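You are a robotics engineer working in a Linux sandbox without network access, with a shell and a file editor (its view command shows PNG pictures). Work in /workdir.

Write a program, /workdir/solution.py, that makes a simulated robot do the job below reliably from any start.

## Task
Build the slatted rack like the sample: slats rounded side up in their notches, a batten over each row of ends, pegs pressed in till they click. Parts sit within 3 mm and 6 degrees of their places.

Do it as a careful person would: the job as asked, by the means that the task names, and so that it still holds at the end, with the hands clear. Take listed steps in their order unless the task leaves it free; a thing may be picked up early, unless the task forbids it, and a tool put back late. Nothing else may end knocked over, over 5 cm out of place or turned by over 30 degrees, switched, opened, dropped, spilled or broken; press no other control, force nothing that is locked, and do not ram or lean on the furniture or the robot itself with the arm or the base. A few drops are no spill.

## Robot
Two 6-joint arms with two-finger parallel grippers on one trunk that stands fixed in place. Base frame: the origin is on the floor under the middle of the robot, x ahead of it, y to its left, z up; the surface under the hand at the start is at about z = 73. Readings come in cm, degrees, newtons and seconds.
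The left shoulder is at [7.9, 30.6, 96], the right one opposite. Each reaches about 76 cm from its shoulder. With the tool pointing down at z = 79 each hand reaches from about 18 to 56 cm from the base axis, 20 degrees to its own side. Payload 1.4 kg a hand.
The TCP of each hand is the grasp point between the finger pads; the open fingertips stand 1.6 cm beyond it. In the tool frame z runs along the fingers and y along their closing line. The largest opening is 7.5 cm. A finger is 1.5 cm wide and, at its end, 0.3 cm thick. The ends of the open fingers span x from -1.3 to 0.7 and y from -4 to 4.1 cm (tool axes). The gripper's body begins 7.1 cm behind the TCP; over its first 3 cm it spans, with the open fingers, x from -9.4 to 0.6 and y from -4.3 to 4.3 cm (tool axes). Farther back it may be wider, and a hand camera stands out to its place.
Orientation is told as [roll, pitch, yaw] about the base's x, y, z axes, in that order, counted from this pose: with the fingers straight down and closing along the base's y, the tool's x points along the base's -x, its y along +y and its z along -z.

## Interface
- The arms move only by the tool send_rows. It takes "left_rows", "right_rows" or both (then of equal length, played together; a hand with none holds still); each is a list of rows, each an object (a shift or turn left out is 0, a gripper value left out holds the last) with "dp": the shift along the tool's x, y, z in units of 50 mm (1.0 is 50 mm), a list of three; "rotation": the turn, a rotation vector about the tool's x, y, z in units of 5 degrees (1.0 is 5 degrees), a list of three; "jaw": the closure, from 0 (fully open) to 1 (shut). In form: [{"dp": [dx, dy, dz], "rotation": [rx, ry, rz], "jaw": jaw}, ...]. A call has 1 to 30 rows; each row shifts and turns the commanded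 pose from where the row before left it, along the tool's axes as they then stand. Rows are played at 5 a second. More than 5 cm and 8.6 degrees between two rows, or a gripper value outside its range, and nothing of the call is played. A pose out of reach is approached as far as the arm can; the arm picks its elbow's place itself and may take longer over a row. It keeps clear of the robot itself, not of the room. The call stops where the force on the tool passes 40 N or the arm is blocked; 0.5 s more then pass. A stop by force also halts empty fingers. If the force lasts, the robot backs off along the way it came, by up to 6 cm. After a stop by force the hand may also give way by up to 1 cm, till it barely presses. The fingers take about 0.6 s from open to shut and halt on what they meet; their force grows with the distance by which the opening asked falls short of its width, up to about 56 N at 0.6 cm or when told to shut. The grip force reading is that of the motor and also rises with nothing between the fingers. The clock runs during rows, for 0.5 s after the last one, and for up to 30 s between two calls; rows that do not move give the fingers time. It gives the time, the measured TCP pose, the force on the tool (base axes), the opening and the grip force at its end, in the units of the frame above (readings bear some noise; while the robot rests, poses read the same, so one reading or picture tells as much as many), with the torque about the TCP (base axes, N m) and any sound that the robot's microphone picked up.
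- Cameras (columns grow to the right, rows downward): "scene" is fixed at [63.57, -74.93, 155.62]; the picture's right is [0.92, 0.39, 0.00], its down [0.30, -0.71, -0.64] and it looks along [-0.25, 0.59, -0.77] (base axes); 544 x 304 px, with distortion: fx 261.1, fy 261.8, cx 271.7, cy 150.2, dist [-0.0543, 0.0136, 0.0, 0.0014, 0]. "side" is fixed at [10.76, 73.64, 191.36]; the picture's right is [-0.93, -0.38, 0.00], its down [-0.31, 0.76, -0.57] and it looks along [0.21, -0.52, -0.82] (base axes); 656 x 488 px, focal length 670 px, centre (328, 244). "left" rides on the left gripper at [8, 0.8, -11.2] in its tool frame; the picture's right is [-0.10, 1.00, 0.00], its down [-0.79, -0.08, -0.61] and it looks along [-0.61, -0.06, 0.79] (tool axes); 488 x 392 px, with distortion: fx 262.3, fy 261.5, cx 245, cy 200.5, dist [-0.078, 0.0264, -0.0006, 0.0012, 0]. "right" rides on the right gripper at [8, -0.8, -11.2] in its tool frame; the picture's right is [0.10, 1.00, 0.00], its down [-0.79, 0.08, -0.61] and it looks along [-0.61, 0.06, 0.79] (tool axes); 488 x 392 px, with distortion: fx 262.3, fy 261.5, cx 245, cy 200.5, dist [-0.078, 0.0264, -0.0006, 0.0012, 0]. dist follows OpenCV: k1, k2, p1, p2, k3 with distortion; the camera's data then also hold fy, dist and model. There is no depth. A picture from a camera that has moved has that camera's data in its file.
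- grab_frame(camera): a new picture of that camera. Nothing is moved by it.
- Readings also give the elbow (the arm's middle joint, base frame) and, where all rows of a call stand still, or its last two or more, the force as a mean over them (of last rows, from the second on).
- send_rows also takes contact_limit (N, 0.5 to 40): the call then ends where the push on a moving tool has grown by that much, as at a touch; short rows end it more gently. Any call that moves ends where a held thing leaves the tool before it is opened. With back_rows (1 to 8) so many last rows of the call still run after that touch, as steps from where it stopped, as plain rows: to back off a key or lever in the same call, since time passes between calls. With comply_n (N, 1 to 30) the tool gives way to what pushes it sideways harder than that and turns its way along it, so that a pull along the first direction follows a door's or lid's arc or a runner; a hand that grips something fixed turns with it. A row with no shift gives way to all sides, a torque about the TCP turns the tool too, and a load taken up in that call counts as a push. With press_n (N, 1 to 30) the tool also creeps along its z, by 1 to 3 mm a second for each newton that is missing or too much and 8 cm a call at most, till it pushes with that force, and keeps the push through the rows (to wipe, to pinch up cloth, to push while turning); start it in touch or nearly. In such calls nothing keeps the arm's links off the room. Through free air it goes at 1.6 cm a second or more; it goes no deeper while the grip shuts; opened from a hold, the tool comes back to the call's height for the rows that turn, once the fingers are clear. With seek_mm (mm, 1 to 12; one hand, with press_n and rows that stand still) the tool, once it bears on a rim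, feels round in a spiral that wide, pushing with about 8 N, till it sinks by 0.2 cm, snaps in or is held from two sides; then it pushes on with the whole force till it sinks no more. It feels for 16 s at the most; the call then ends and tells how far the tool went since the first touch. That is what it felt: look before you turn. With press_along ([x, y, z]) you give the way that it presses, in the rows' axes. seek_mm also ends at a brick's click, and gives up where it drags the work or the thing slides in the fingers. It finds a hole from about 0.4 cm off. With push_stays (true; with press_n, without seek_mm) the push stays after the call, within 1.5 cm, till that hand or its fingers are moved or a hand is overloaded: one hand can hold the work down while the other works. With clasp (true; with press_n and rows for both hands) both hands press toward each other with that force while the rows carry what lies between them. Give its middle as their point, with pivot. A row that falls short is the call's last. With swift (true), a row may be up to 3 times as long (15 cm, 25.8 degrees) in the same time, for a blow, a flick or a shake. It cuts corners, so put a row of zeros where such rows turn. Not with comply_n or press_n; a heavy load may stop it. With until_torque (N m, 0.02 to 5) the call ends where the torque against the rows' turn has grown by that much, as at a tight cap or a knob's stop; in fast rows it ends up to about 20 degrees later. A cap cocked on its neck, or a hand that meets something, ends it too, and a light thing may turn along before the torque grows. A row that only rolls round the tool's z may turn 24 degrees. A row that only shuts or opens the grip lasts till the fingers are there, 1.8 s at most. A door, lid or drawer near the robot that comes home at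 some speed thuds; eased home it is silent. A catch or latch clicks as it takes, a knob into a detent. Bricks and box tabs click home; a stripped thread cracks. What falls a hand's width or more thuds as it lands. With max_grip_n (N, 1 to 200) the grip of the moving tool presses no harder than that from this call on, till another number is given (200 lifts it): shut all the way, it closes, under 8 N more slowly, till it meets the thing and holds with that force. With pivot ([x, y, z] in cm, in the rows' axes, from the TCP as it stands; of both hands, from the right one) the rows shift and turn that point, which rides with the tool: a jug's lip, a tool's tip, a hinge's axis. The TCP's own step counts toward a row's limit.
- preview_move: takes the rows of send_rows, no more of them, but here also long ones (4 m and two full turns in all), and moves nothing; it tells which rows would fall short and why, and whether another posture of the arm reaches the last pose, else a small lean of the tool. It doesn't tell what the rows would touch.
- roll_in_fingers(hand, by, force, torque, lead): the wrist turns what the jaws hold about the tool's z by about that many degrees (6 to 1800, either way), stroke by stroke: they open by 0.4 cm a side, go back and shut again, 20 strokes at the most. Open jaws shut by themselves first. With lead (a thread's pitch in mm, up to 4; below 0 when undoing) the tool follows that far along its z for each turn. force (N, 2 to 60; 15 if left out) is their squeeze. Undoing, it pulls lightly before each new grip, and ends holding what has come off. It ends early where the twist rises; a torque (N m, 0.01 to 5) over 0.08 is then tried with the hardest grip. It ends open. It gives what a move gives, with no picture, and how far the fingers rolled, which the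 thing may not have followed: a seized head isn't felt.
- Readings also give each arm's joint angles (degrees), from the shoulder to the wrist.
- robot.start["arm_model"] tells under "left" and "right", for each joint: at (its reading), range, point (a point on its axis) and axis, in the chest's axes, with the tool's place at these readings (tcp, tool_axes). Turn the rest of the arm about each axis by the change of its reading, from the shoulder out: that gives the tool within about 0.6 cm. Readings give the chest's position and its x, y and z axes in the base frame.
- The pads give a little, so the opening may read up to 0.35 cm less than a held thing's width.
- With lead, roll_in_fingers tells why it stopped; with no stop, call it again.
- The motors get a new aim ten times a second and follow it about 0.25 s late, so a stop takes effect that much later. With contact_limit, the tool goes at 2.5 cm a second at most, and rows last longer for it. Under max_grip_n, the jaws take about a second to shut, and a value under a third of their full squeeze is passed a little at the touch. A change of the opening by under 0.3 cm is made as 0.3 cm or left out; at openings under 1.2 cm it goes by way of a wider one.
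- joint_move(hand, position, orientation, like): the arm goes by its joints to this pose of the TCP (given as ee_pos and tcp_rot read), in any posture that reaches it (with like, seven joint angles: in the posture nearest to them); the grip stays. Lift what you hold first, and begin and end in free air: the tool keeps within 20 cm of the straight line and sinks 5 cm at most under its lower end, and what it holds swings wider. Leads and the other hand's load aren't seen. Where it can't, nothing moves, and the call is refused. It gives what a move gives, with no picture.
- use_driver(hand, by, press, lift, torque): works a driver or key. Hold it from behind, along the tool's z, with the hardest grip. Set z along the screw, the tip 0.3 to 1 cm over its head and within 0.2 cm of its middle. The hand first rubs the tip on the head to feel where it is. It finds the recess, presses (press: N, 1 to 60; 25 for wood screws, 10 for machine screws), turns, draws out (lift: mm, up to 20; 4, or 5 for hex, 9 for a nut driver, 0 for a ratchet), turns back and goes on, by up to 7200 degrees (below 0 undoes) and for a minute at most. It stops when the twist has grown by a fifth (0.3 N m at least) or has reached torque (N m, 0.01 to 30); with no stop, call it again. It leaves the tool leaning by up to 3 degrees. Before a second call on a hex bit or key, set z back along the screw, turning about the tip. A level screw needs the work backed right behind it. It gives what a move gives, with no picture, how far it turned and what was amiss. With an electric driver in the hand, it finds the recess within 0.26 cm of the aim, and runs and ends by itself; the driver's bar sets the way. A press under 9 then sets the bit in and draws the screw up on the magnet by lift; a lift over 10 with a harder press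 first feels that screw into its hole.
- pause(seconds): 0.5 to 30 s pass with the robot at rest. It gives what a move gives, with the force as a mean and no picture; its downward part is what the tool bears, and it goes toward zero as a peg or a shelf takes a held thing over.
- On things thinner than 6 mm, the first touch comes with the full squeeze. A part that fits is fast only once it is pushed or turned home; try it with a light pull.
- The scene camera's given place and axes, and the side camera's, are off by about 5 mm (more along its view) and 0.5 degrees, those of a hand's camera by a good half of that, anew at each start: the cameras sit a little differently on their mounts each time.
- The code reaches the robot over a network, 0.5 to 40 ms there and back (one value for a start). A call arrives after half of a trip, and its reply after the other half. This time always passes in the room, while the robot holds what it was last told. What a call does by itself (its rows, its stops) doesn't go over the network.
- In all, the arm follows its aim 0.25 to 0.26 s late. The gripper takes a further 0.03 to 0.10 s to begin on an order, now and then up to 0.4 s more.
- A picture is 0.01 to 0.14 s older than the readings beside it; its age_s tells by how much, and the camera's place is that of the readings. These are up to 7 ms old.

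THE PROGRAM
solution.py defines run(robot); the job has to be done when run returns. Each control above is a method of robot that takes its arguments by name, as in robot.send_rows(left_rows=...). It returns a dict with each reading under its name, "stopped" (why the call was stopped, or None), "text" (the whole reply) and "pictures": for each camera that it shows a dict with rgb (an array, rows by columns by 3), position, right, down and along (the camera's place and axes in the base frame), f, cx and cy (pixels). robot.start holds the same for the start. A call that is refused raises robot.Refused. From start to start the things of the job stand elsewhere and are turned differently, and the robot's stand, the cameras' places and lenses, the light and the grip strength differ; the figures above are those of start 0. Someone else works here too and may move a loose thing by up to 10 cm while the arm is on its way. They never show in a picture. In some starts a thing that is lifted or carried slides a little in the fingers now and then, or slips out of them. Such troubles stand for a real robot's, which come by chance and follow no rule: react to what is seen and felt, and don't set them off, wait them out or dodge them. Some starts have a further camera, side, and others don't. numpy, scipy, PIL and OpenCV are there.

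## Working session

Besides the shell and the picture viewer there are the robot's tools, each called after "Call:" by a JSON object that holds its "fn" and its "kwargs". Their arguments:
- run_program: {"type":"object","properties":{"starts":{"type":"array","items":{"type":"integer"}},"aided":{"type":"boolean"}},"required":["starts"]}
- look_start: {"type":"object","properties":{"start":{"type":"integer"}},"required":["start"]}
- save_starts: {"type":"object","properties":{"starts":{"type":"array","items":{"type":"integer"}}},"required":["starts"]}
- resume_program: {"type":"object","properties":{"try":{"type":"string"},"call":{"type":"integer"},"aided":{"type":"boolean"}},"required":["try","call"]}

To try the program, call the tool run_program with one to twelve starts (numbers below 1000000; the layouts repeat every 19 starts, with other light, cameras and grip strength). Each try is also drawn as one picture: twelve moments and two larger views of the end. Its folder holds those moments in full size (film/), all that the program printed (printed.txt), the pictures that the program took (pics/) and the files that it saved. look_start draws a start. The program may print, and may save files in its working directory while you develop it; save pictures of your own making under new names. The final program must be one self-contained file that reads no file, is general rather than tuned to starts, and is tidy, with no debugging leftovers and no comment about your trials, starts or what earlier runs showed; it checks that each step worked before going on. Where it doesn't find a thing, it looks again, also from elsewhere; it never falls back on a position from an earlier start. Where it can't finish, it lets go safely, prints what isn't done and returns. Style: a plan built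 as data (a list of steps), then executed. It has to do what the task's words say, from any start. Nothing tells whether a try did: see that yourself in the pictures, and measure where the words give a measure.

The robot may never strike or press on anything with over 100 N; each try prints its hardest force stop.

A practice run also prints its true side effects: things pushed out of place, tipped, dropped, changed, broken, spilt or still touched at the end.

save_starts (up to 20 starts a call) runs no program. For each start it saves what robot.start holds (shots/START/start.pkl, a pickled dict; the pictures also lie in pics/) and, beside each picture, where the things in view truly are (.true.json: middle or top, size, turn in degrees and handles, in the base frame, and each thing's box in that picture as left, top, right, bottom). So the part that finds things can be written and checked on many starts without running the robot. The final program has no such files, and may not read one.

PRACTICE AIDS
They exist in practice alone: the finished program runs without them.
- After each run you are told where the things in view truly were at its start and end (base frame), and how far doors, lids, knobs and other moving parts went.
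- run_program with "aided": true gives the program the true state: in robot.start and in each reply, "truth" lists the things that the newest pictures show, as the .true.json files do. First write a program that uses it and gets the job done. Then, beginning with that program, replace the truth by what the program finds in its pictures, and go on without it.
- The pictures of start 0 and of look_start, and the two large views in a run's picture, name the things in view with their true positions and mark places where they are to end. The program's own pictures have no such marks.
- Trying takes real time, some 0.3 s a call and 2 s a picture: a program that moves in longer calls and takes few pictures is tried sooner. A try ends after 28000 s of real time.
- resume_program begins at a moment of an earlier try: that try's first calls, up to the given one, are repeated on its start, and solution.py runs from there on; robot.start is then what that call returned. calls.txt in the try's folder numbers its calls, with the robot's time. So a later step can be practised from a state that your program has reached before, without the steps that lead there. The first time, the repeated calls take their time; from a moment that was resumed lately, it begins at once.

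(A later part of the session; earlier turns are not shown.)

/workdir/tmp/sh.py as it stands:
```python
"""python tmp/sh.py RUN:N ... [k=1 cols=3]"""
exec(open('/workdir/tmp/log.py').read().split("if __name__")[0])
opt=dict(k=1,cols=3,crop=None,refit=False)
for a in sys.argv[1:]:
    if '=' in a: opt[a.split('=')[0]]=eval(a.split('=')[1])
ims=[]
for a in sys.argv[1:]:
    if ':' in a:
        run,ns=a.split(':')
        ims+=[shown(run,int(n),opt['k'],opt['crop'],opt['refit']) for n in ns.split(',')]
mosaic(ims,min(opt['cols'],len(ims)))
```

```bash
cd /workdir && ls; ls tries | tail -14; ls tries/041_start35 tries/041_start35/film; cat tmp/log.py
```

```text
devlib.py
exp1.py
exp2.py
exp3.py
exp4.py
exp5.py
exp6.py
exp7.py
kin.py
pics
runs
shots
solution.py
src
start0
tmp
vis0.py
vis1.py
"""python tmp/log.py RUN list FROM TO [tags] | show N N N ... [k=2 crop=..]"""
exec(open('/workdir/tmp/lib.py').read())
def note(*a,**k): pass
def load(run):
    d=(glob.glob(f'runs/{run}') or sorted(glob.glob(f'runs/{run}*')))[0]; L=pickle.load(open(d+'/log.pkl','rb'))
    files=[f for f in sorted(glob.glob(d+'/pics/*.png'),key=lambda f:int(os.path.basename(f).split('_')[0])) if not os.path.basename(f).startswith('000_')]
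    n=max(e['shot'] for e in L); return L,files[-n:] if n else []
def picture(f):
    j=json.load(open(f[:-4]+'.json')); j['rgb']=cv2.imread(f)[:,:,::-1].copy(); return j
import types
def view_of(e,files):
    v=View(picture(files[e['number']-1]),e['view']); Mi=inverse(e['mount']); v.arm=types.SimpleNamespace(load=None); v.number=e['number']
    if e['kind']!='fingertips': v.hidden=v.cover([apply(Mi,s) for s in finger_solids(e['opening'],FINGER)+[PALM]])
    return v
def d6(a,b): return untwist(inverse(a)@b)*[1,1,1,57.3,57.3,57.3]
def line(e):
    t=e['tag']
    if t=='fit': return f"fit {e['kind']} {e['score']:.2f} d{d6(e['guess'],e['pose'])} at {e['pose'][:3,3]}"
    if t=='send': return f"send {e['side']} {e['rows']} t{e['clock']} {e['tool'][:3,3]} o{e['opening']} F{e['force']} {e['text'] or ''}"
    if t=='reach': return f"reach {e['side']} miss{e['miss']} want{np.degrees(e['goal']-e['q0'])} lack{np.degrees(e['goal']-e['q'])} {'touch' if e['touching'] else ''}"
    if t in('look','start','stock'): return t
    return t+' '+' '.join(f"{k}={np.round(v,2).tolist() if isinstance(v,(np.ndarray,float)) else v}" for k,v in e.items() if k not in('tag','shot','grip','truth','state'))
def shown(run,n,k=1,crop=None,refit=False):
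    L,files=load(run)
    es=[e for e in L if e['tag']=='fit' and e['number']==n]; last={e['kind']:e for e in es}
    if not es: im=cv2.resize(picture(files[n-1])['rgb'],None,fx=k,fy=k)
    else:
        v=view_of(es[0],files); things=[Thing(e['kind'],e['pose']) for e in last.values()]
        if refit:
            things=[fit([v],Thing(e['kind'],e['guess']),[Thing(*o) for o in e['others']],e['doubt'],e['reach'],[Thing(*o) for o in e['riders']]) for e in last.values()]
            print(run,n,[(t.kind,round(e['score'],2),round(float(t.score),2)) for t,e in zip(things,last.values())])
        others=[Thing(k,p) for k,p in es[-1]['others'] if not any(k==t.kind and norm(p[:3,3]-t.centre)<1.5 for t in things)]
        im=draw(v,things,others,k,crop,True).copy()
    cv2.putText(im,f'{run} {n}',(5,20),0,.6,(255,255,255),2); return im
if __name__=='__main__':
    L,files=load(sys.argv[1])
    if sys.argv[2]=='list':
        for e in L:
            if int(sys.argv[3])<=e['shot']<=int(sys.argv[4]) and (e['tag'] in sys.argv[5:] or (len(sys.argv)<6 and e['tag']!='look')): print(e['shot'],line(e))
    else:
        opt=dict(k=1,crop=None,cols=3); ims=[]
        for a in sys.argv[3:]:
            if '=' in a: opt[a.split('=')[0]]=eval(a.split('=')[1])
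        for a in sys.argv[3:]:
            if '=' in a: continue
            es=[e for e in L if e['tag']=='fit' and e['number']==int(a)]; last={}
            for e in es: last[e['kind']]=e
            if not es:
                im=cv2.resize(picture(files[int(a)-1])['rgb'],None,fx=opt['k'],fy=opt['k'],interpolation=cv2.INTER_CUBIC); c=opt['crop']; k=opt['k']
                ims.append(im[c[1]*k:c[3]*k,c[0]*k:c[2]*k] if c else im); continue
            v=view_of(es[0],files); things=[Thing(e['kind'],e['pose']) for e in last.values()]
            things+=[Thing(k,e['pose']@inverse(e['guess'])@p) for e in last.values() for k,p in e.get('riders',[]) if not any(k==t.kind and norm(p[:3,3]-t.centre)<1.5 for t in things)]
            others=[Thing(k,p) for k,p in es[-1]['others'] if not any(k==t.kind and norm(p[:3,3]-t.centre)<1.5 for t in things)]
            im=draw(v,things,others,opt['k'],opt['crop'],True).copy(); cv2.putText(im,a,(5,20),0,.6,(255,255,255),2); ims.append(im)
        mosaic(ims,min(opt['cols'],len(ims)))ls: cannot access 'tries': No such file or directory
ls: cannot access 'tries/041_start35': No such file or directory
ls: cannot access 'tries/041_start35/film': No such file or directory
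```

```bash
cd /workdir && ls runs/041_start35 runs/041_start35/film; ls runs/041_start35/pics | head -8; cat tmp/lib.py | head -40; python - <<'E'
import cv2,glob,numpy as np
ims=[]
for s in (35,31):
    f=sorted(glob.glob(f'runs/041_start{s}/pics/000_scene.png'))[0]
    im=cv2.imread(f); ims.append(cv2.resize(im,None,fx=1.6,fy=1.6,interpolation=cv2.INTER_CUBIC))
cv2.imwrite('tmp/b.png',np.hstack(ims))
E
python tmp/sh.py 041_start31:79,80,101 k=1 cols=3
```

```text
runs/041_start35:
calls.txt
film
film.png
log.pkl
pics
printed.txt
solution.py

runs/041_start35/film:
00_0s.png
01_45s.png
02_82s.png
03_144s.png
04_181s.png
05_254s.png
06_325s.png
07_459s.png
08_600s.png
09_934s.png
10_1104s.png
11_1251s.png
000_left.json
000_left.png
000_right.json
000_right.png
000_scene.json
000_scene.png
000_side.json
000_side.png
import sys,pickle,glob,json,time,os
os.chdir('/workdir')
for f in sorted(glob.glob('src/[a-w]_*.py')): exec(compile(open(f).read(),f,'exec'))
np.set_printoptions(precision=2,suppress=True,linewidth=170)
def mosaic(ims,cols,path='tmp/a.png',k=1):
    ims=[cv2.resize(i,None,fx=k,fy=k,interpolation=cv2.INTER_CUBIC if k>1 else cv2.INTER_AREA) if k!=1 else i for i in ims]
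    while len(ims)%cols: ims.append(ims[0]*0)
    cv2.imwrite(path,np.vstack([np.hstack(ims[i:i+cols]) for i in range(0,len(ims),cols)])[:,:,::-1])
def draw(view,things,others=(),k=2,crop=None,mask=False):
    im=cv2.resize(np.clip(view.image-4,0,255).astype(np.uint8),None,fx=k,fy=k,interpolation=cv2.INTER_CUBIC)
    if mask:
        cs,_=cv2.findContours(cv2.resize(view.hidden,None,fx=k,fy=k,interpolation=0),cv2.RETR_LIST,cv2.CHAIN_APPROX_SIMPLE); cv2.drawContours(im,cs,-1,(0,200,255),1)
    for t in things:
        idx,steps,sides=expected_edges(view,t,list(others)+list(things))
        if not len(idx): continue
        px,ac,_=image_edges(view,t,idx); off=find_edges(view,t,px,ac,steps,sides,2)
        for p,o in zip(px,off):
            x,y=((p+.5)*k-.5).round().astype(int); im[max(y-(k>1),0):y+1,max(x-(k>1),0):x+1]=(0,0,255) if abs(o)<0.9 else (255,0,0)
    if crop: im=im[crop[1]*k:crop[3]*k,crop[0]*k:crop[2]*k]
    return im
def true_things(tr):
    out=[]
    for t in tr:
        n=t['name']; x,y,z=t['centre']
        if 'frame' in n: out.append(Thing('frame',shift(x,y,z-1.5)@turn('z',(t['yaw']+180)%180-90)))
        elif 'slat' in n: out.append(Thing('green slat' if 'green' in n else 'pale slat',shift(x,y,z-.6)@turn('z',(t['yaw']+180)%180-90)))
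        elif 'batten' in n: out.append(Thing('batten',shift(x,y,z-.5)@turn('z',t['yaw'])))
        else: out.append(Thing('peg',shift(x,y,z)@turn('z',t['yaw'])))
    return out
```

View /workdir/tmp/b.png

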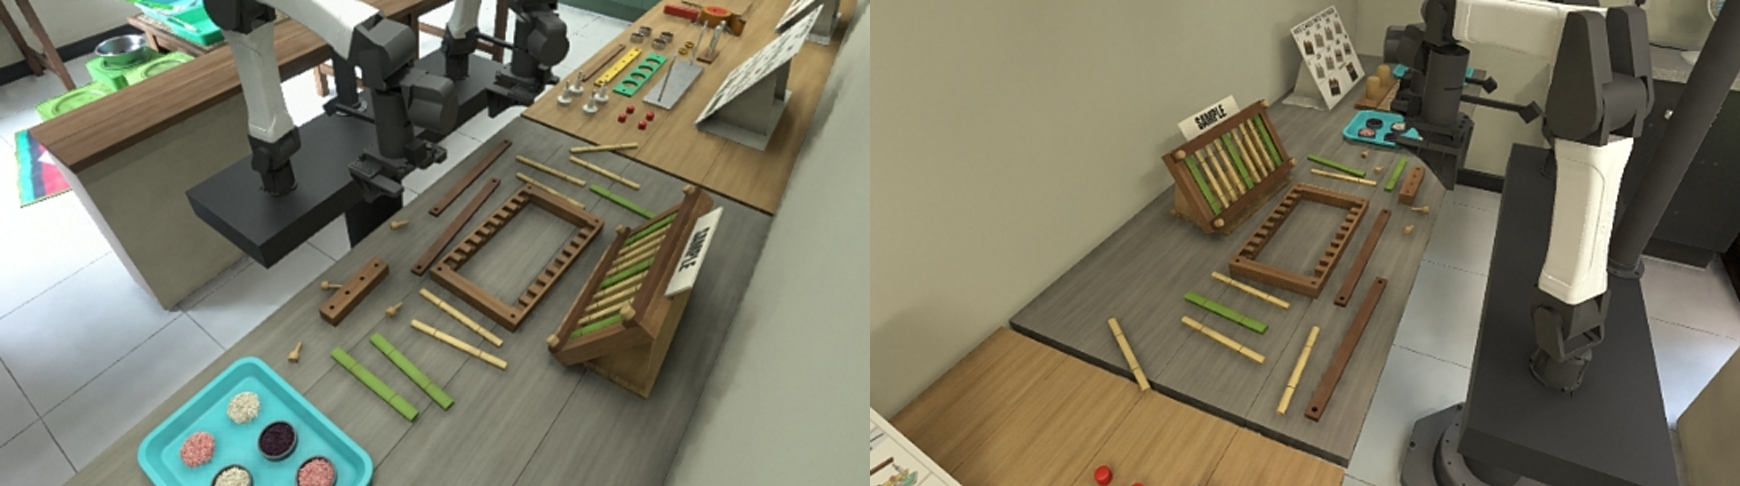

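View /workdir/tmp/a.png

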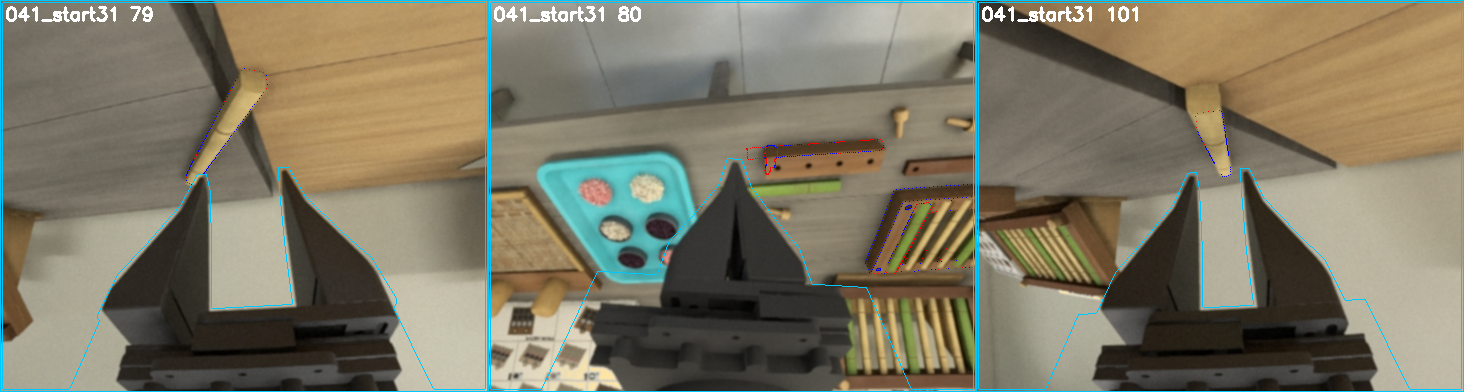

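```bash
cd /workdir && python tmp/log.py 041_start35 list 79 80 fit setback fetch relay 2>/dev/null | cut -c1-170; python tmp/log.py 041_start31 list 78 79 fit setback fetch relay 2>/dev/null | cut -c1-170;  python tmp/log.py 041_start31 list 100 101 fit setback fetch relay 2>/dev/null | grep -v "batten\|peg\|frame" | tail -12| cut -c1-170; python tmp/log.py 041_start31 list 0 101 spotted 2>/dev/null | grep "pale" | grep "\[7[0-9]\|\[6[6-9]" | cut -c1-170; python tmp/log.py 041_start35 list 0 101 spotted 2>/dev/null | grep "pale" | grep ", 4[0-3]\." | cut -c1-170; cat src/b_shapes.py | sed -n 1,145p
```

```text
79 fit pale slat 0.86 d[-0.61  0.01  0.36  0.19 -0.17  0.03] at [46.3  41.86 72.97]
80 fit pale slat 0.27 d[-0.1  -0.05 -0.07  0.    0.11 -0.06] at [46.27 41.75 72.89]
80 setback why=Setback: the pale slat is not where it was
78 fit frame 0.63 d[ 0.01 -0.05  0.09 -0.12 -0.03 -0.06] at [56.71  0.61 73.09]
78 fit pale slat 0.94 d[ 0.01  0.03  0.03 -0.32 -0.1  -0.07] at [56.62  7.36 74.87]
78 relay side=left cost=28.06 direct=None yaw=0 lean=42 skew=25 at=[72.26, 44.45, 72.61] to=[52.0, 22.0, 72.97] heading=0.0
79 fit pale slat 0.16 d[ 1.13  0.25  0.07 -0.01  0.83  0.94] at [73.35 44.07 72.67]
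79 fit pale slat 0.31 d[ 0.06  0.28  0.02 -0.03  0.72  0.87] at [73.48 44.03 72.62]
79 fit pale slat 0.30 d[ 0.57  0.15  0.2  -0.   -0.14  0.26] at [71.8  44.91 72.81]
79 setback why=Setback: the pale slat is not where it was
100 fit pale slat 0.61 d[-0.56 -0.07  0.15  0.14 -0.2  -0.2 ] at [71.42 44.99 72.97]
100 fit pale slat 0.63 d[ 0.74 -0.09  0.02 -0.07  1.32 -0.29] at [73.54 43.67 72.84]
100 fit pale slat 0.61 d[ 0.55 -0.07  0.18  0.14 -0.12 -0.21] at [71.35 45.04 72.99]
101 fit pale slat 0.23 d[ 0.4  -0.1  -0.07 -0.19  0.19 -0.08] at [73.83 43.38 72.76]
101 setback why=Setback: the pale slat is not where it was
18 spotted kind=pale slat at=[72.0, 43.7, 72.97] likelihood=0.48463207483291626 score=0.84
18 spotted kind=pale slat at=[67.8, 33.5, 72.97] likelihood=0.3593069314956665 score=0.1
28 spotted kind=pale slat at=[72.3, 44.0, 72.97] likelihood=0.509363055229187 score=0.53
28 spotted kind=pale slat at=[68.1, 33.5, 72.97] likelihood=0.3481881618499756 score=0.1
89 spotted kind=pale slat at=[72.3, 44.0, 72.97] likelihood=0.4622761309146881 score=0.6
99 spotted kind=pale slat at=[72.3, 44.0, 72.97] likelihood=0.5258659720420837 score=0.61
99 spotted kind=pale slat at=[66.99, -4.42, 74.82] likelihood=0.30986616015434265 score=0.22
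18 spotted kind=pale slat at=[46.2, 41.3, 72.95] likelihood=0.462545782327652 score=1.0
28 spotted kind=pale slat at=[45.9, 41.3, 72.95] likelihood=0.4324159026145935 score=0.65
90 spotted kind=pale slat at=[45.6, 41.0, 72.95] likelihood=0.4647797644138336 score=0.51
100 spotted kind=pale slat at=[45.3, 41.0, 72.95] likelihood=0.42970865964889526 score=0.28

# ---------------------------------------------------------------- drawings of the parts

class Shape:
    """Convex solids of one colour, with points along their edges and holes (x, y, z, radius)."""

    def __init__(self, solids, colour, holes=(), gap=0.5):
        self.colour, self.holes = np.log(colour), holes
        self.solids, self.corners = solids, np.vstack(solids)
        faces, points, tangents = [], [], []
        for corners in map(np.array, solids):
            hull = ConvexHull(corners)
            faces.append(np.unique(hull.equations.round(6), axis=0))
            for i, triangle in enumerate(hull.simplices):
                for k, j in enumerate(hull.neighbors[i]):
                    if i < j and norm(hull.equations[i] - hull.equations[j]) > 1e-4:
                        a, b = corners[np.delete(triangle, k)]
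                        count = int(norm(b - a) / gap + 0.7)
                        points += [a + (b - a) * (n + 0.5) / count for n in range(count)]
                        tangents += [(b - a) / norm(b - a)] * count
        for (x, y, z, radius), angle in itertools.product(holes, np.arange(16) * np.pi / 8):
            points.append((x + radius * np.cos(angle), y + radius * np.sin(angle), z))
            tangents.append((-np.sin(angle), np.cos(angle), 0))
        self.points, self.tangents = np.array(points), np.array(tangents)
        self.faces = faces
        self.bounds = np.array([(np.min(solid, 0), np.max(solid, 0)) for solid in solids])

    def cast(self, origin, rays):
        """How far each ray goes to the shape, the normal there, and whether it is in a hole."""
        depth, normal = np.full(len(rays), np.inf), np.zeros((len(rays), 3))
        slabs = (self.bounds - origin).astype(np.float32)[..., None] / rays.T.astype(np.float32)
        near, far = slabs.min(1).max(1), slabs.max(1).min(1)
        for faces, passing in zip(self.faces, (near <= far) & (far > 0)):
            i = np.flatnonzero(passing)
            if len(i):
                slope = rays[i] @ faces[:, :3].T
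                reach = -(faces[:, :3] @ origin + faces[:, 3]) / slope
                entries = np.where(slope < 0, reach, -np.inf)
                entry, leave = entries.max(1), np.where(slope > 0, reach, np.inf).min(1)
                hit = (0 < entry) & (entry < leave) & (entry < depth[i])
                depth[i[hit]], normal[i[hit]] = entry[hit], faces[entries[hit].argmax(1), :3]
        spot = origin + np.minimum(depth, 1e3)[:, None] * rays
        hollow = np.zeros(len(rays), bool)
        for x, y, z, radius in self.holes:
            hollow |= (norm(spot[:, :2] - (x, y), axis=1) < radius) & (abs(spot[:, 2] - z) < 0.01)
        return depth, normal, hollow


def box(xs, ys, zs):
    return np.array(list(itertools.product(xs, ys, zs)), float)


def turned(*profile):
    """A solid turned about x from (x, radius) pairs."""
    angles = np.arange(20) * np.pi / 10
    return np.array([(x, r * np.cos(a), r * np.sin(a)) for x, r in profile for a in angles])


TABLE_COLOUR, HOLE_COLOUR = np.log((140, 135, 120)), np.log((35, 24, 16))
FRAME_HALF, FRAME_TOP, NOTCH_FLOOR, NOTCH_PITCH = (10.0, 17.6), 3.0, 1.75, 3.359
HOLE_X, HOLE_Y = 8.6, 16.32
SLAT_HALF, SLAT_TOP, BATTEN_HALF, BATTEN_TOP = 9.3, 1.2, 17.6, 1.1
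PEG_HEAD, PEG_TIP, PEG_RADIUS, PEG_SHANK, PEG_RESTS = 0.7, 3.5, 0.9, 0.37, (0, 12.5)
WIDTH = {"green slat": 2.0, "pale slat": 1.3, "batten": 2.4, "peg": 2 * PEG_RADIUS}
PATTERN = (["green slat"] + ["pale slat"] * 3) * 2 + ["green slat"]
NOTCH_Y = (np.arange(len(PATTERN)) - len(PATTERN) // 2) * NOTCH_PITCH


def frame_shape():
    (half_x, half_y), rail, wall, bar = FRAME_HALF, 7.2, 9.425, 15.05
    halves = np.array([WIDTH[kind] / 2 + 0.07 for kind in PATTERN])
    solids = []
    for s in (-1, 1):
        solids.append(box((-half_x, half_x), (s * bar, s * half_y), (0, FRAME_TOP)))
        solids.append(box((s * rail, s * half_x), (-bar, bar), (0, NOTCH_FLOOR)))
        solids.append(box((s * wall, s * half_x), (-bar, bar), (NOTCH_FLOOR, FRAME_TOP)))
        for tooth in zip(np.r_[-bar, NOTCH_Y + halves], np.r_[NOTCH_Y - halves, bar]):
            crown = tooth + np.array([0.12, -0.12]) * (np.abs(tooth) < bar)
            solids.append(np.vstack([box((s * rail, s * wall), tooth, (NOTCH_FLOOR, FRAME_TOP - 0.18)),
                                     box((s * rail, s * wall), crown, [FRAME_TOP])]))
    holes = [(x, y, FRAME_TOP, 0.45) for x in (-HOLE_X, HOLE_X) for y in (-HOLE_Y, HOLE_Y)]
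    return Shape(solids, (150, 105, 68), holes, gap=0.7)


def slat_shape(width, colour, side=0.85, top=SLAT_TOP):
    across = np.linspace(-1, 1, 7)
    outline = [(-1, 0), (1, 0)] + list(zip(across, top - (top - side) * across ** 2))
    corners = [(x, y * width / 2, z) for x in (-SLAT_HALF, SLAT_HALF) for y, z in outline]
    return Shape([corners], colour, gap=0.3)


def batten_shape(hole=0.48):
    half = WIDTH["batten"] / 2
    solid = box((-BATTEN_HALF, BATTEN_HALF), (-half, half), (0, BATTEN_TOP))
    return Shape([solid], (130, 88, 65), [(x, 0, BATTEN_TOP, hole) for x in (-HOLE_Y, HOLE_Y)], 0.4)


def peg_shape():
    head = turned((-PEG_HEAD, 0.7), (0.3 - PEG_HEAD, PEG_RADIUS), (PEG_HEAD, PEG_RADIUS))
    stem = turned((PEG_HEAD, PEG_SHANK), (PEG_TIP - 0.4, PEG_SHANK), (PEG_TIP, 0.22))
    return Shape([head, stem], (190, 150, 95), gap=0.15)


SHAPES = {"frame": frame_shape(), "batten": batten_shape(), "peg": peg_shape(),
          "green slat": slat_shape(WIDTH["green slat"], (120, 150, 55)),
          "pale slat": slat_shape(WIDTH["pale slat"], (215, 195, 130)),
          "edgewise slat": slat_shape(SLAT_TOP, (120, 150, 55), 1.9, WIDTH["green slat"])}
SHAPES["standing peg"] = Shape([apply(shift(z=PEG_HEAD) @ turn("y", -90), solid)
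                                for solid in SHAPES["peg"].solids], (190, 150, 95), gap=0.15)


def finger_solids(opening, sections):
    """Both fingers, from their cross sections (z, far x, near x, inner y, outer y)."""
    rings = [box(xs, ys, [z]) for z, xs, ys in ((s[0], s[1:3], s[3:]) for s in sections)]
    pieces = [np.vstack(pair) + (0, opening / 2, 0) for pair in zip(rings, rings[1:])]
    return pieces + [piece * (1, -1, 1) for piece in pieces]


def fingertips_shape():
    shape = Shape(finger_solids(FULL_OPENING, FINGER[:3]), (45, 45, 43), gap=0.2)
    low = shape.points[:, 2] > -2.2
    shape.points, shape.tangents = shape.points[low], shape.tangents[low]
    return shape


FULL_OPENING = 7.5
FINGER = [(1.6, -0.62, 0.6, 0, 0.27), (-1.14, -2.67, 0.67, 0, 0.69), (-3.5, -4.56, 0.62, 0.13, 1.7),
          (-4.8, -5.6, 0.6, 0.2, 2.35), (-6.4, -7, 0.6, 0.3, 2.5)]
PALM = box((-9.4, 0.6), (-4.4, 4.4), (-10.1, -6.4))
SHAPES["fingertips"] = fingertips_shape()


class Thing:
    """A part of some kind at some pose; score tells how well its edges were found.

    A loose part is astray if it lies on or in the frame, or on another part.
    """

    def __init__(self, kind, where, score=0.0, astray=False):
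        self.kind, self.pose, self.score, self.astray = kind, where, score, astray
        self.shape, self.certainty = SHAPES[kind], None

    @property
    def centre(self):
        return self.pose[:3, 3]
```

```bash
cd /workdir && cat tmp/w3.py | head -30; python tmp/w3.py 041_start36 30 300 2>/dev/null | cut -c1-200 | head -70
```

```text
exec(open('/workdir/tmp/log.py').read().split("if __name__")[0])
np.set_printoptions(precision=1,suppress=True,linewidth=200)
run,a,b=sys.argv[1],int(sys.argv[2]),int(sys.argv[3]); key=sys.argv[4] if len(sys.argv)>4 else 'wooden peg'
L,_=load(run); last=None
for e in L:
    if a<=e['shot']<=b:
        if e['tag'] in('look',) and e.get('truth'):
            now=[(*np.round(t['centre'],1).tolist(),t['yaw']) for t in e['truth'] if t['name'].endswith(key)]
            if now!=last: print(e['shot'],now)
            last=now
        elif e['tag'] in('fetch','relay','setback','place','rest','stray','stock'): print(e['shot'],line(e)[:190])
30 [(22.9, -32.6, 73.9, 135.0), (23.3, -26.8, 73.9, 40.0), (24.0, -21.7, 73.7, 70.0), (21.2, -2.5, 73.7, -40.0)]
48 stock
48 place name=seat_slat slat 2 from the right
48 fetch side=left cost=2.17 least=0.0 along=-4 yaw=0 lean=22 at=[45.26, -13.25, 72.93] lane=0
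55 place name=seat_slat slat 3 from the right
55 fetch side=right cost=0.0 least=0.0 along=-4 yaw=0 lean=22 at=[44.42, -17.64, 72.73] lane=0
56 setback why=Setback: the pale slat is not where it was
76 stock
76 place name=seat_slat slat 3 from the right
76 fetch side=left cost=2.0 least=0.0 along=-4 yaw=0 lean=22 at=[40.69, 30.27, 72.86] lane=0
83 place name=seat_slat slat 4 from the right
83 fetch side=right cost=0.0 least=0.0 along=-4 yaw=0 lean=22 at=[44.72, -17.67, 72.69] lane=0
84 setback why=Setback: the pale slat is not where it was
104 stock
104 place name=seat_slat slat 4 from the right
104 fetch side=left cost=2.0 least=0.0 along=-4 yaw=0 lean=22 at=[45.13, 42.2, 72.48] lane=0
112 place name=seat_slat slat 5 from the right
112 fetch side=right cost=0.0 least=0.0 along=-4 yaw=0 lean=22 at=[43.21, -23.01, 72.72] lane=0
119 place name=seat_slat slat 6 from the right
119 fetch side=left cost=2.0 least=0.0 along=-4 yaw=0 lean=22 at=[35.05, 46.59, 72.63] lane=0
127 place name=seat_slat slat 7 from the right
127 fetch side=left cost=2.0 least=0.0 along=-4 yaw=0 lean=22 at=[45.89, 52.75, 73.21] lane=0
134 place name=seat_slat slat 8 from the right
134 relay side=right cost=0.0 direct=27.46 yaw=0 lean=22 skew=0 at=[44.42, -17.65, 72.67] to=[36.0, -22.0, 72.91] heading=90.0
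136 setback why=Setback: a pale slat lay off its flat side
156 stock
156 place name=seat_slat slat 8 from the right
156 relay side=right cost=0.9 direct=26.67 yaw=0 lean=12 skew=0 at=[42.72, -18.37, 72.72] to=[36.0, -22.0, 72.91] heading=90.0
158 setback why=Setback: the right arm is held back
178 stock
178 place name=seat_slat slat 8 from the right
178 relay side=right cost=1.13 direct=26.67 yaw=0 lean=32 skew=0 at=[42.69, -18.4, 72.71] to=[36.0, -22.0, 72.91] heading=90.0
180 setback why=Setback: a pale slat lay off its flat side
200 stock
200 place name=seat_slat slat 8 from the right
200 fetch side=right cost=8.81 least=0.0 along=-5 yaw=0 lean=42 at=[42.24, -19.48, 73.02] lane=0
202 setback why=Setback: a pale slat lay off its flat side
222 stock
222 place name=seat_slat slat 8 from the right
222 relay side=right cost=0.18 direct=15.31 yaw=0 lean=22 skew=0 at=[41.57, -19.64, 73.02] to=[36.0, -22.0, 72.91] heading=90.0
223 setback why=Setback: the pale slat is not where it was
243 stock
243 place name=seat_slat slat 8 from the right
243 relay side=right cost=1.17 direct=35.59 yaw=0 lean=32 skew=0 at=[42.04, -19.74, 72.96] to=[36.0, -22.0, 72.91] heading=90.0
245 setback why=Setback: a pale slat lay off its flat side
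265 stock
265 place name=seat_slat slat 8 from the right
265 relay side=right cost=2.47 direct=37.94 yaw=0 lean=22 skew=0 at=[43.33, -19.53, 73.01] to=[36.0, -22.0, 72.91] heading=90.0
267 setback why=Setback: a pale slat lay off its flat side
287 stock
287 place name=seat_slat slat 8 from the right
287 relay side=left cost=2.22 direct=26.67 yaw=0 lean=42 skew=0 at=[42.49, -18.67, 72.76] to=[40.0, 30.0, 72.91] heading=0.0
289 setback why=Setback: the pale slat is not where it was
289 setback why=Not done: seat_slat (slat 8 from the right), seat_slat (slat 9 from the right), lay_batten (far batten), lay_batten (near batten), set_peg (near right peg), press_peg (near right
```

```bash
cd /workdir && python tmp/w3.py 041_start36 0 300 "pale slat" 2>/dev/null | grep "^[0-9]* \[" | cut -c1-250 | head -30; python tmp/log.py 041_start36 list 0 300 rings setback 2>/dev/null | cut -c1-100 | head -40;  python tmp/sh.py 041_start36:56,84,135,136,157,158,179,180,223 k=1 cols=3
```

```text
1 [(46.5, 53.3, 73.6, 83.0), (35.4, 46.7, 73.6, 92.0), (46.0, 42.6, 73.6, -91.0), (41.2, 30.6, 73.6, 97.0), (46.4, -12.8, 73.6, -92.0), (44.7, -17.0, 73.6, -90.0)]
28 [(46.5, 53.3, 73.6, 83.0), (35.4, 46.7, 73.6, 92.0), (46.0, 42.6, 73.6, -91.0), (41.2, 30.6, 73.6, 97.0), (46.4, -12.8, 73.6, -92.0), (44.5, -17.1, 77.9, -90.0)]
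29 [(46.5, 53.3, 73.6, 83.0), (35.4, 46.7, 73.6, 92.0), (46.0, 42.6, 73.6, -91.0), (41.2, 30.6, 73.6, 97.0), (46.4, -12.8, 73.6, -91.0), (45.5, -17.2, 73.6, 91.0)]
51 [(46.5, 53.3, 73.6, 83.0), (35.4, 46.7, 73.6, 92.0), (46.0, 42.6, 73.6, -91.0), (41.2, 30.6, 73.6, 97.0), (46.2, -12.5, 76.7, -92.0), (45.5, -17.2, 73.6, 91.0)]
52 [(46.5, 53.3, 73.6, 83.0), (35.4, 46.7, 73.6, 92.0), (46.0, 42.6, 73.6, -91.0), (41.2, 30.6, 73.6, 97.0), (45.5, -1.7, 78.5, -92.0), (45.5, -17.2, 73.6, 91.0)]
53 [(46.5, 53.3, 73.6, 83.0), (35.4, 46.7, 73.6, 92.0), (46.0, 42.6, 73.6, -91.0), (41.2, 30.6, 73.6, 97.0), (45.8, -1.6, 77.8, -92.0), (45.5, -17.2, 73.6, 91.0)]
54 [(46.5, 53.3, 73.6, 83.0), (35.4, 46.7, 73.6, 92.0), (46.0, 42.6, 73.6, -91.0), (41.2, 30.6, 73.6, 97.0), (45.6, -1.6, 75.6, -92.0), (45.5, -17.2, 73.6, 91.0)]
55 [(46.5, 53.3, 73.6, 83.0), (35.4, 46.7, 73.6, 92.0), (46.0, 42.6, 73.6, -91.0), (41.2, 30.6, 73.6, 97.0), (45.6, -1.6, 75.4, -92.0), (45.5, -17.2, 73.6, 91.0)]
79 [(46.5, 53.3, 73.6, 83.0), (35.4, 46.7, 73.6, 92.0), (46.0, 42.6, 73.6, -91.0), (41.2, 30.6, 78.0, 97.0), (45.6, -1.6, 75.4, -92.0), (45.5, -17.2, 73.6, 91.0)]
80 [(46.5, 53.3, 73.6, 83.0), (35.4, 46.7, 73.6, 92.0), (46.0, 42.6, 73.6, -91.0), (46.0, 1.6, 78.6, 88.0), (45.6, -1.6, 75.4, -92.0), (45.5, -17.2, 73.6, 91.0)]
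81 [(46.5, 53.3, 73.6, 83.0), (35.4, 46.7, 73.6, 92.0), (46.0, 42.6, 73.6, -91.0), (46.1, 1.6, 77.7, 88.0), (45.6, -1.6, 75.4, -92.0), (45.5, -17.2, 73.6, 91.0)]
82 [(46.5, 53.3, 73.6, 83.0), (35.4, 46.7, 73.6, 92.0), (46.0, 42.6, 73.6, -91.0), (45.8, 1.7, 75.6, 88.0), (45.6, -1.6, 75.4, -92.0), (45.5, -17.2, 73.6, 91.0)]
83 [(46.5, 53.3, 73.6, 83.0), (35.4, 46.7, 73.6, 92.0), (46.0, 42.6, 73.6, -91.0), (45.8, 1.7, 75.4, 88.0), (45.6, -1.6, 75.4, -92.0), (45.5, -17.2, 73.6, 91.0)]
107 [(46.5, 53.3, 73.6, 83.0), (35.4, 46.7, 73.6, 92.0), (45.9, 42.5, 78.0, -91.0), (45.8, 1.7, 75.4, 88.0), (45.6, -1.6, 75.4, -92.0), (45.5, -17.2, 73.6, 91.0)]
108 [(46.5, 53.3, 73.6, 83.0), (35.4, 46.7, 73.6, 92.0), (46.0, 4.9, 78.9, -93.0), (45.8, 1.7, 75.4, 88.0), (45.6, -1.6, 75.4, -92.0), (45.5, -17.2, 73.6, 91.0)]
109 [(46.5, 53.3, 73.6, 83.0), (35.4, 46.7, 73.6, 92.0), (46.1, 4.9, 77.5, -92.0), (45.8, 1.7, 75.4, 88.0), (45.6, -1.6, 75.4, -92.0), (45.5, -17.2, 73.6, 91.0)]
110 [(46.5, 53.3, 73.6, 83.0), (35.4, 46.7, 73.6, 92.0), (46.1, 5.0, 77.4, -92.0), (45.8, 1.7, 75.4, 88.0), (45.6, -1.6, 75.4, -92.0), (45.5, -17.2, 73.6, 91.0)]
111 [(46.5, 53.3, 73.6, 83.0), (35.4, 46.7, 73.6, 92.0), (45.9, 5.0, 75.7, -92.0), (45.8, 1.7, 75.4, 88.0), (45.6, -1.6, 75.4, -92.0), (45.5, -17.2, 73.6, 91.0)]
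112 [(46.5, 53.3, 73.6, 83.0), (35.4, 46.7, 73.6, 92.0), (45.9, 5.0, 75.4, -92.0), (45.8, 1.7, 75.4, 88.0), (45.6, -1.6, 75.4, -92.0), (45.5, -17.2, 73.6, 91.0)]
122 [(46.5, 53.3, 73.6, 83.0), (35.6, 46.9, 78.0, 92.0), (45.9, 5.0, 75.4, -92.0), (45.8, 1.7, 75.4, 88.0), (45.6, -1.6, 75.4, -92.0), (45.5, -17.2, 73.6, 91.0)]
123 [(46.5, 53.3, 73.6, 83.0), (46.3, 12.1, 78.9, 88.0), (45.9, 5.0, 75.4, -92.0), (45.8, 1.7, 75.4, 88.0), (45.6, -1.6, 75.4, -92.0), (45.5, -17.2, 73.6, 91.0)]
124 [(46.5, 53.3, 73.6, 83.0), (46.3, 11.6, 77.6, 88.0), (45.9, 5.0, 75.4, -92.0), (45.8, 1.7, 75.4, 88.0), (45.6, -1.6, 75.4, -92.0), (45.5, -17.2, 73.6, 91.0)]
125 [(46.5, 53.3, 73.6, 83.0), (46.5, 11.9, 77.6, 88.0), (45.9, 5.0, 75.4, -92.0), (45.8, 1.7, 75.4, 88.0), (45.6, -1.6, 75.4, -92.0), (45.5, -17.2, 73.6, 91.0)]
126 [(46.5, 53.3, 73.6, 83.0), (46.1, 11.8, 75.6, 88.0), (45.9, 5.0, 75.4, -92.0), (45.8, 1.7, 75.4, 88.0), (45.6, -1.6, 75.4, -92.0), (45.5, -17.2, 73.6, 91.0)]
127 [(46.5, 53.3, 73.6, 83.0), (46.1, 11.8, 75.4, 88.0), (45.9, 5.0, 75.4, -92.0), (45.8, 1.7, 75.4, 88.0), (45.6, -1.6, 75.4, -92.0), (45.5, -17.2, 73.6, 91.0)]
130 [(46.4, 53.3, 77.8, 83.0), (46.1, 11.8, 75.4, 88.0), (45.9, 5.0, 75.4, -92.0), (45.8, 1.7, 75.4, 88.0), (45.6, -1.6, 75.4, -92.0), (45.5, -17.2, 73.6, 91.0)]
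131 [(46.4, 15.3, 78.7, 88.0), (46.1, 11.8, 75.4, 88.0), (45.9, 5.0, 75.4, -92.0), (45.8, 1.7, 75.4, 88.0), (45.6, -1.6, 75.4, -92.0), (45.5, -17.2, 73.6, 91.0)]
132 [(46.6, 15.2, 77.5, 88.0), (46.1, 11.8, 75.4, 88.0), (45.9, 5.0, 75.4, -92.0), (45.8, 1.7, 75.4, 88.0), (45.6, -1.6, 75.4, -92.0), (45.5, -17.2, 73.6, 91.0)]
133 [(46.3, 15.1, 75.5, 88.0), (46.1, 11.8, 75.4, 88.0), (45.9, 5.0, 75.4, -92.0), (45.8, 1.7, 75.4, 88.0), (45.6, -1.6, 75.4, -92.0), (45.5, -17.2, 73.6, 91.0)]
134 [(46.2, 15.1, 75.4, 88.0), (46.1, 11.8, 75.4, 88.0), (45.9, 5.0, 75.4, -92.0), (45.8, 1.7, 75.4, 88.0), (45.6, -1.6, 75.4, -92.0), (45.5, -17.2, 73.6, 91.0)]
20 rings marks=[0.27000001072883606, 0.30000001192092896, 0.25999999046325684]
27 rings marks=[0.4399999976158142, 0.4699999988079071, 0.44999998807907104]
28 setback why=Setback: stopped in row 8 (right hand): the held thing left the tool; the commanded p
50 rings marks=[0.49000000953674316, 0.6000000238418579, 0.5799999833106995]
56 setback why=Setback: the pale slat is not where it was
78 rings marks=[0.49000000953674316, 0.5299999713897705, 0.5199999809265137]
84 setback why=Setback: the pale slat is not where it was
106 rings marks=[0.5799999833106995, 0.5199999809265137, 0.5]
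114 rings marks=[0.25999999046325684, 0.28999999165534973, 0.30000001192092896]
121 rings marks=[0.44999998807907104, 0.5, 0.5199999809265137]
129 rings marks=[0.5199999809265137, 0.49000000953674316, 0.5]
136 rings marks=[0.03999999910593033, 0.019999999552965164, 0.3799999952316284]
136 setback why=Setback: a pale slat lay off its flat side
158 rings marks=[0.05000000074505806, 0.019999999552965164, 0.5699999928474426]
158 setback why=Setback: the right arm is held back
180 rings marks=[0.019999999552965164, 0.019999999552965164, 0.27000001072883606]
180 setback why=Setback: a pale slat lay off its flat side
202 rings marks=[0.019999999552965164, 0.019999999552965164, 0.15000000596046448]
202 setback why=Setback: a pale slat lay off its flat side
223 setback why=Setback: the pale slat is not where it was
245 rings marks=[0.029999999329447746, 0.019999999552965164, 0.550000011920929]
245 setback why=Setback: a pale slat lay off its flat side
267 rings marks=[0.029999999329447746, 0.03999999910593033, 0.5899999737739563]
267 setback why=Setback: a pale slat lay off its flat side
289 setback why=Setback: the pale slat is not where it was
289 setback why=Not done: seat_slat (slat 8 from the right), seat_slat (slat 9 from the right), lay_
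```

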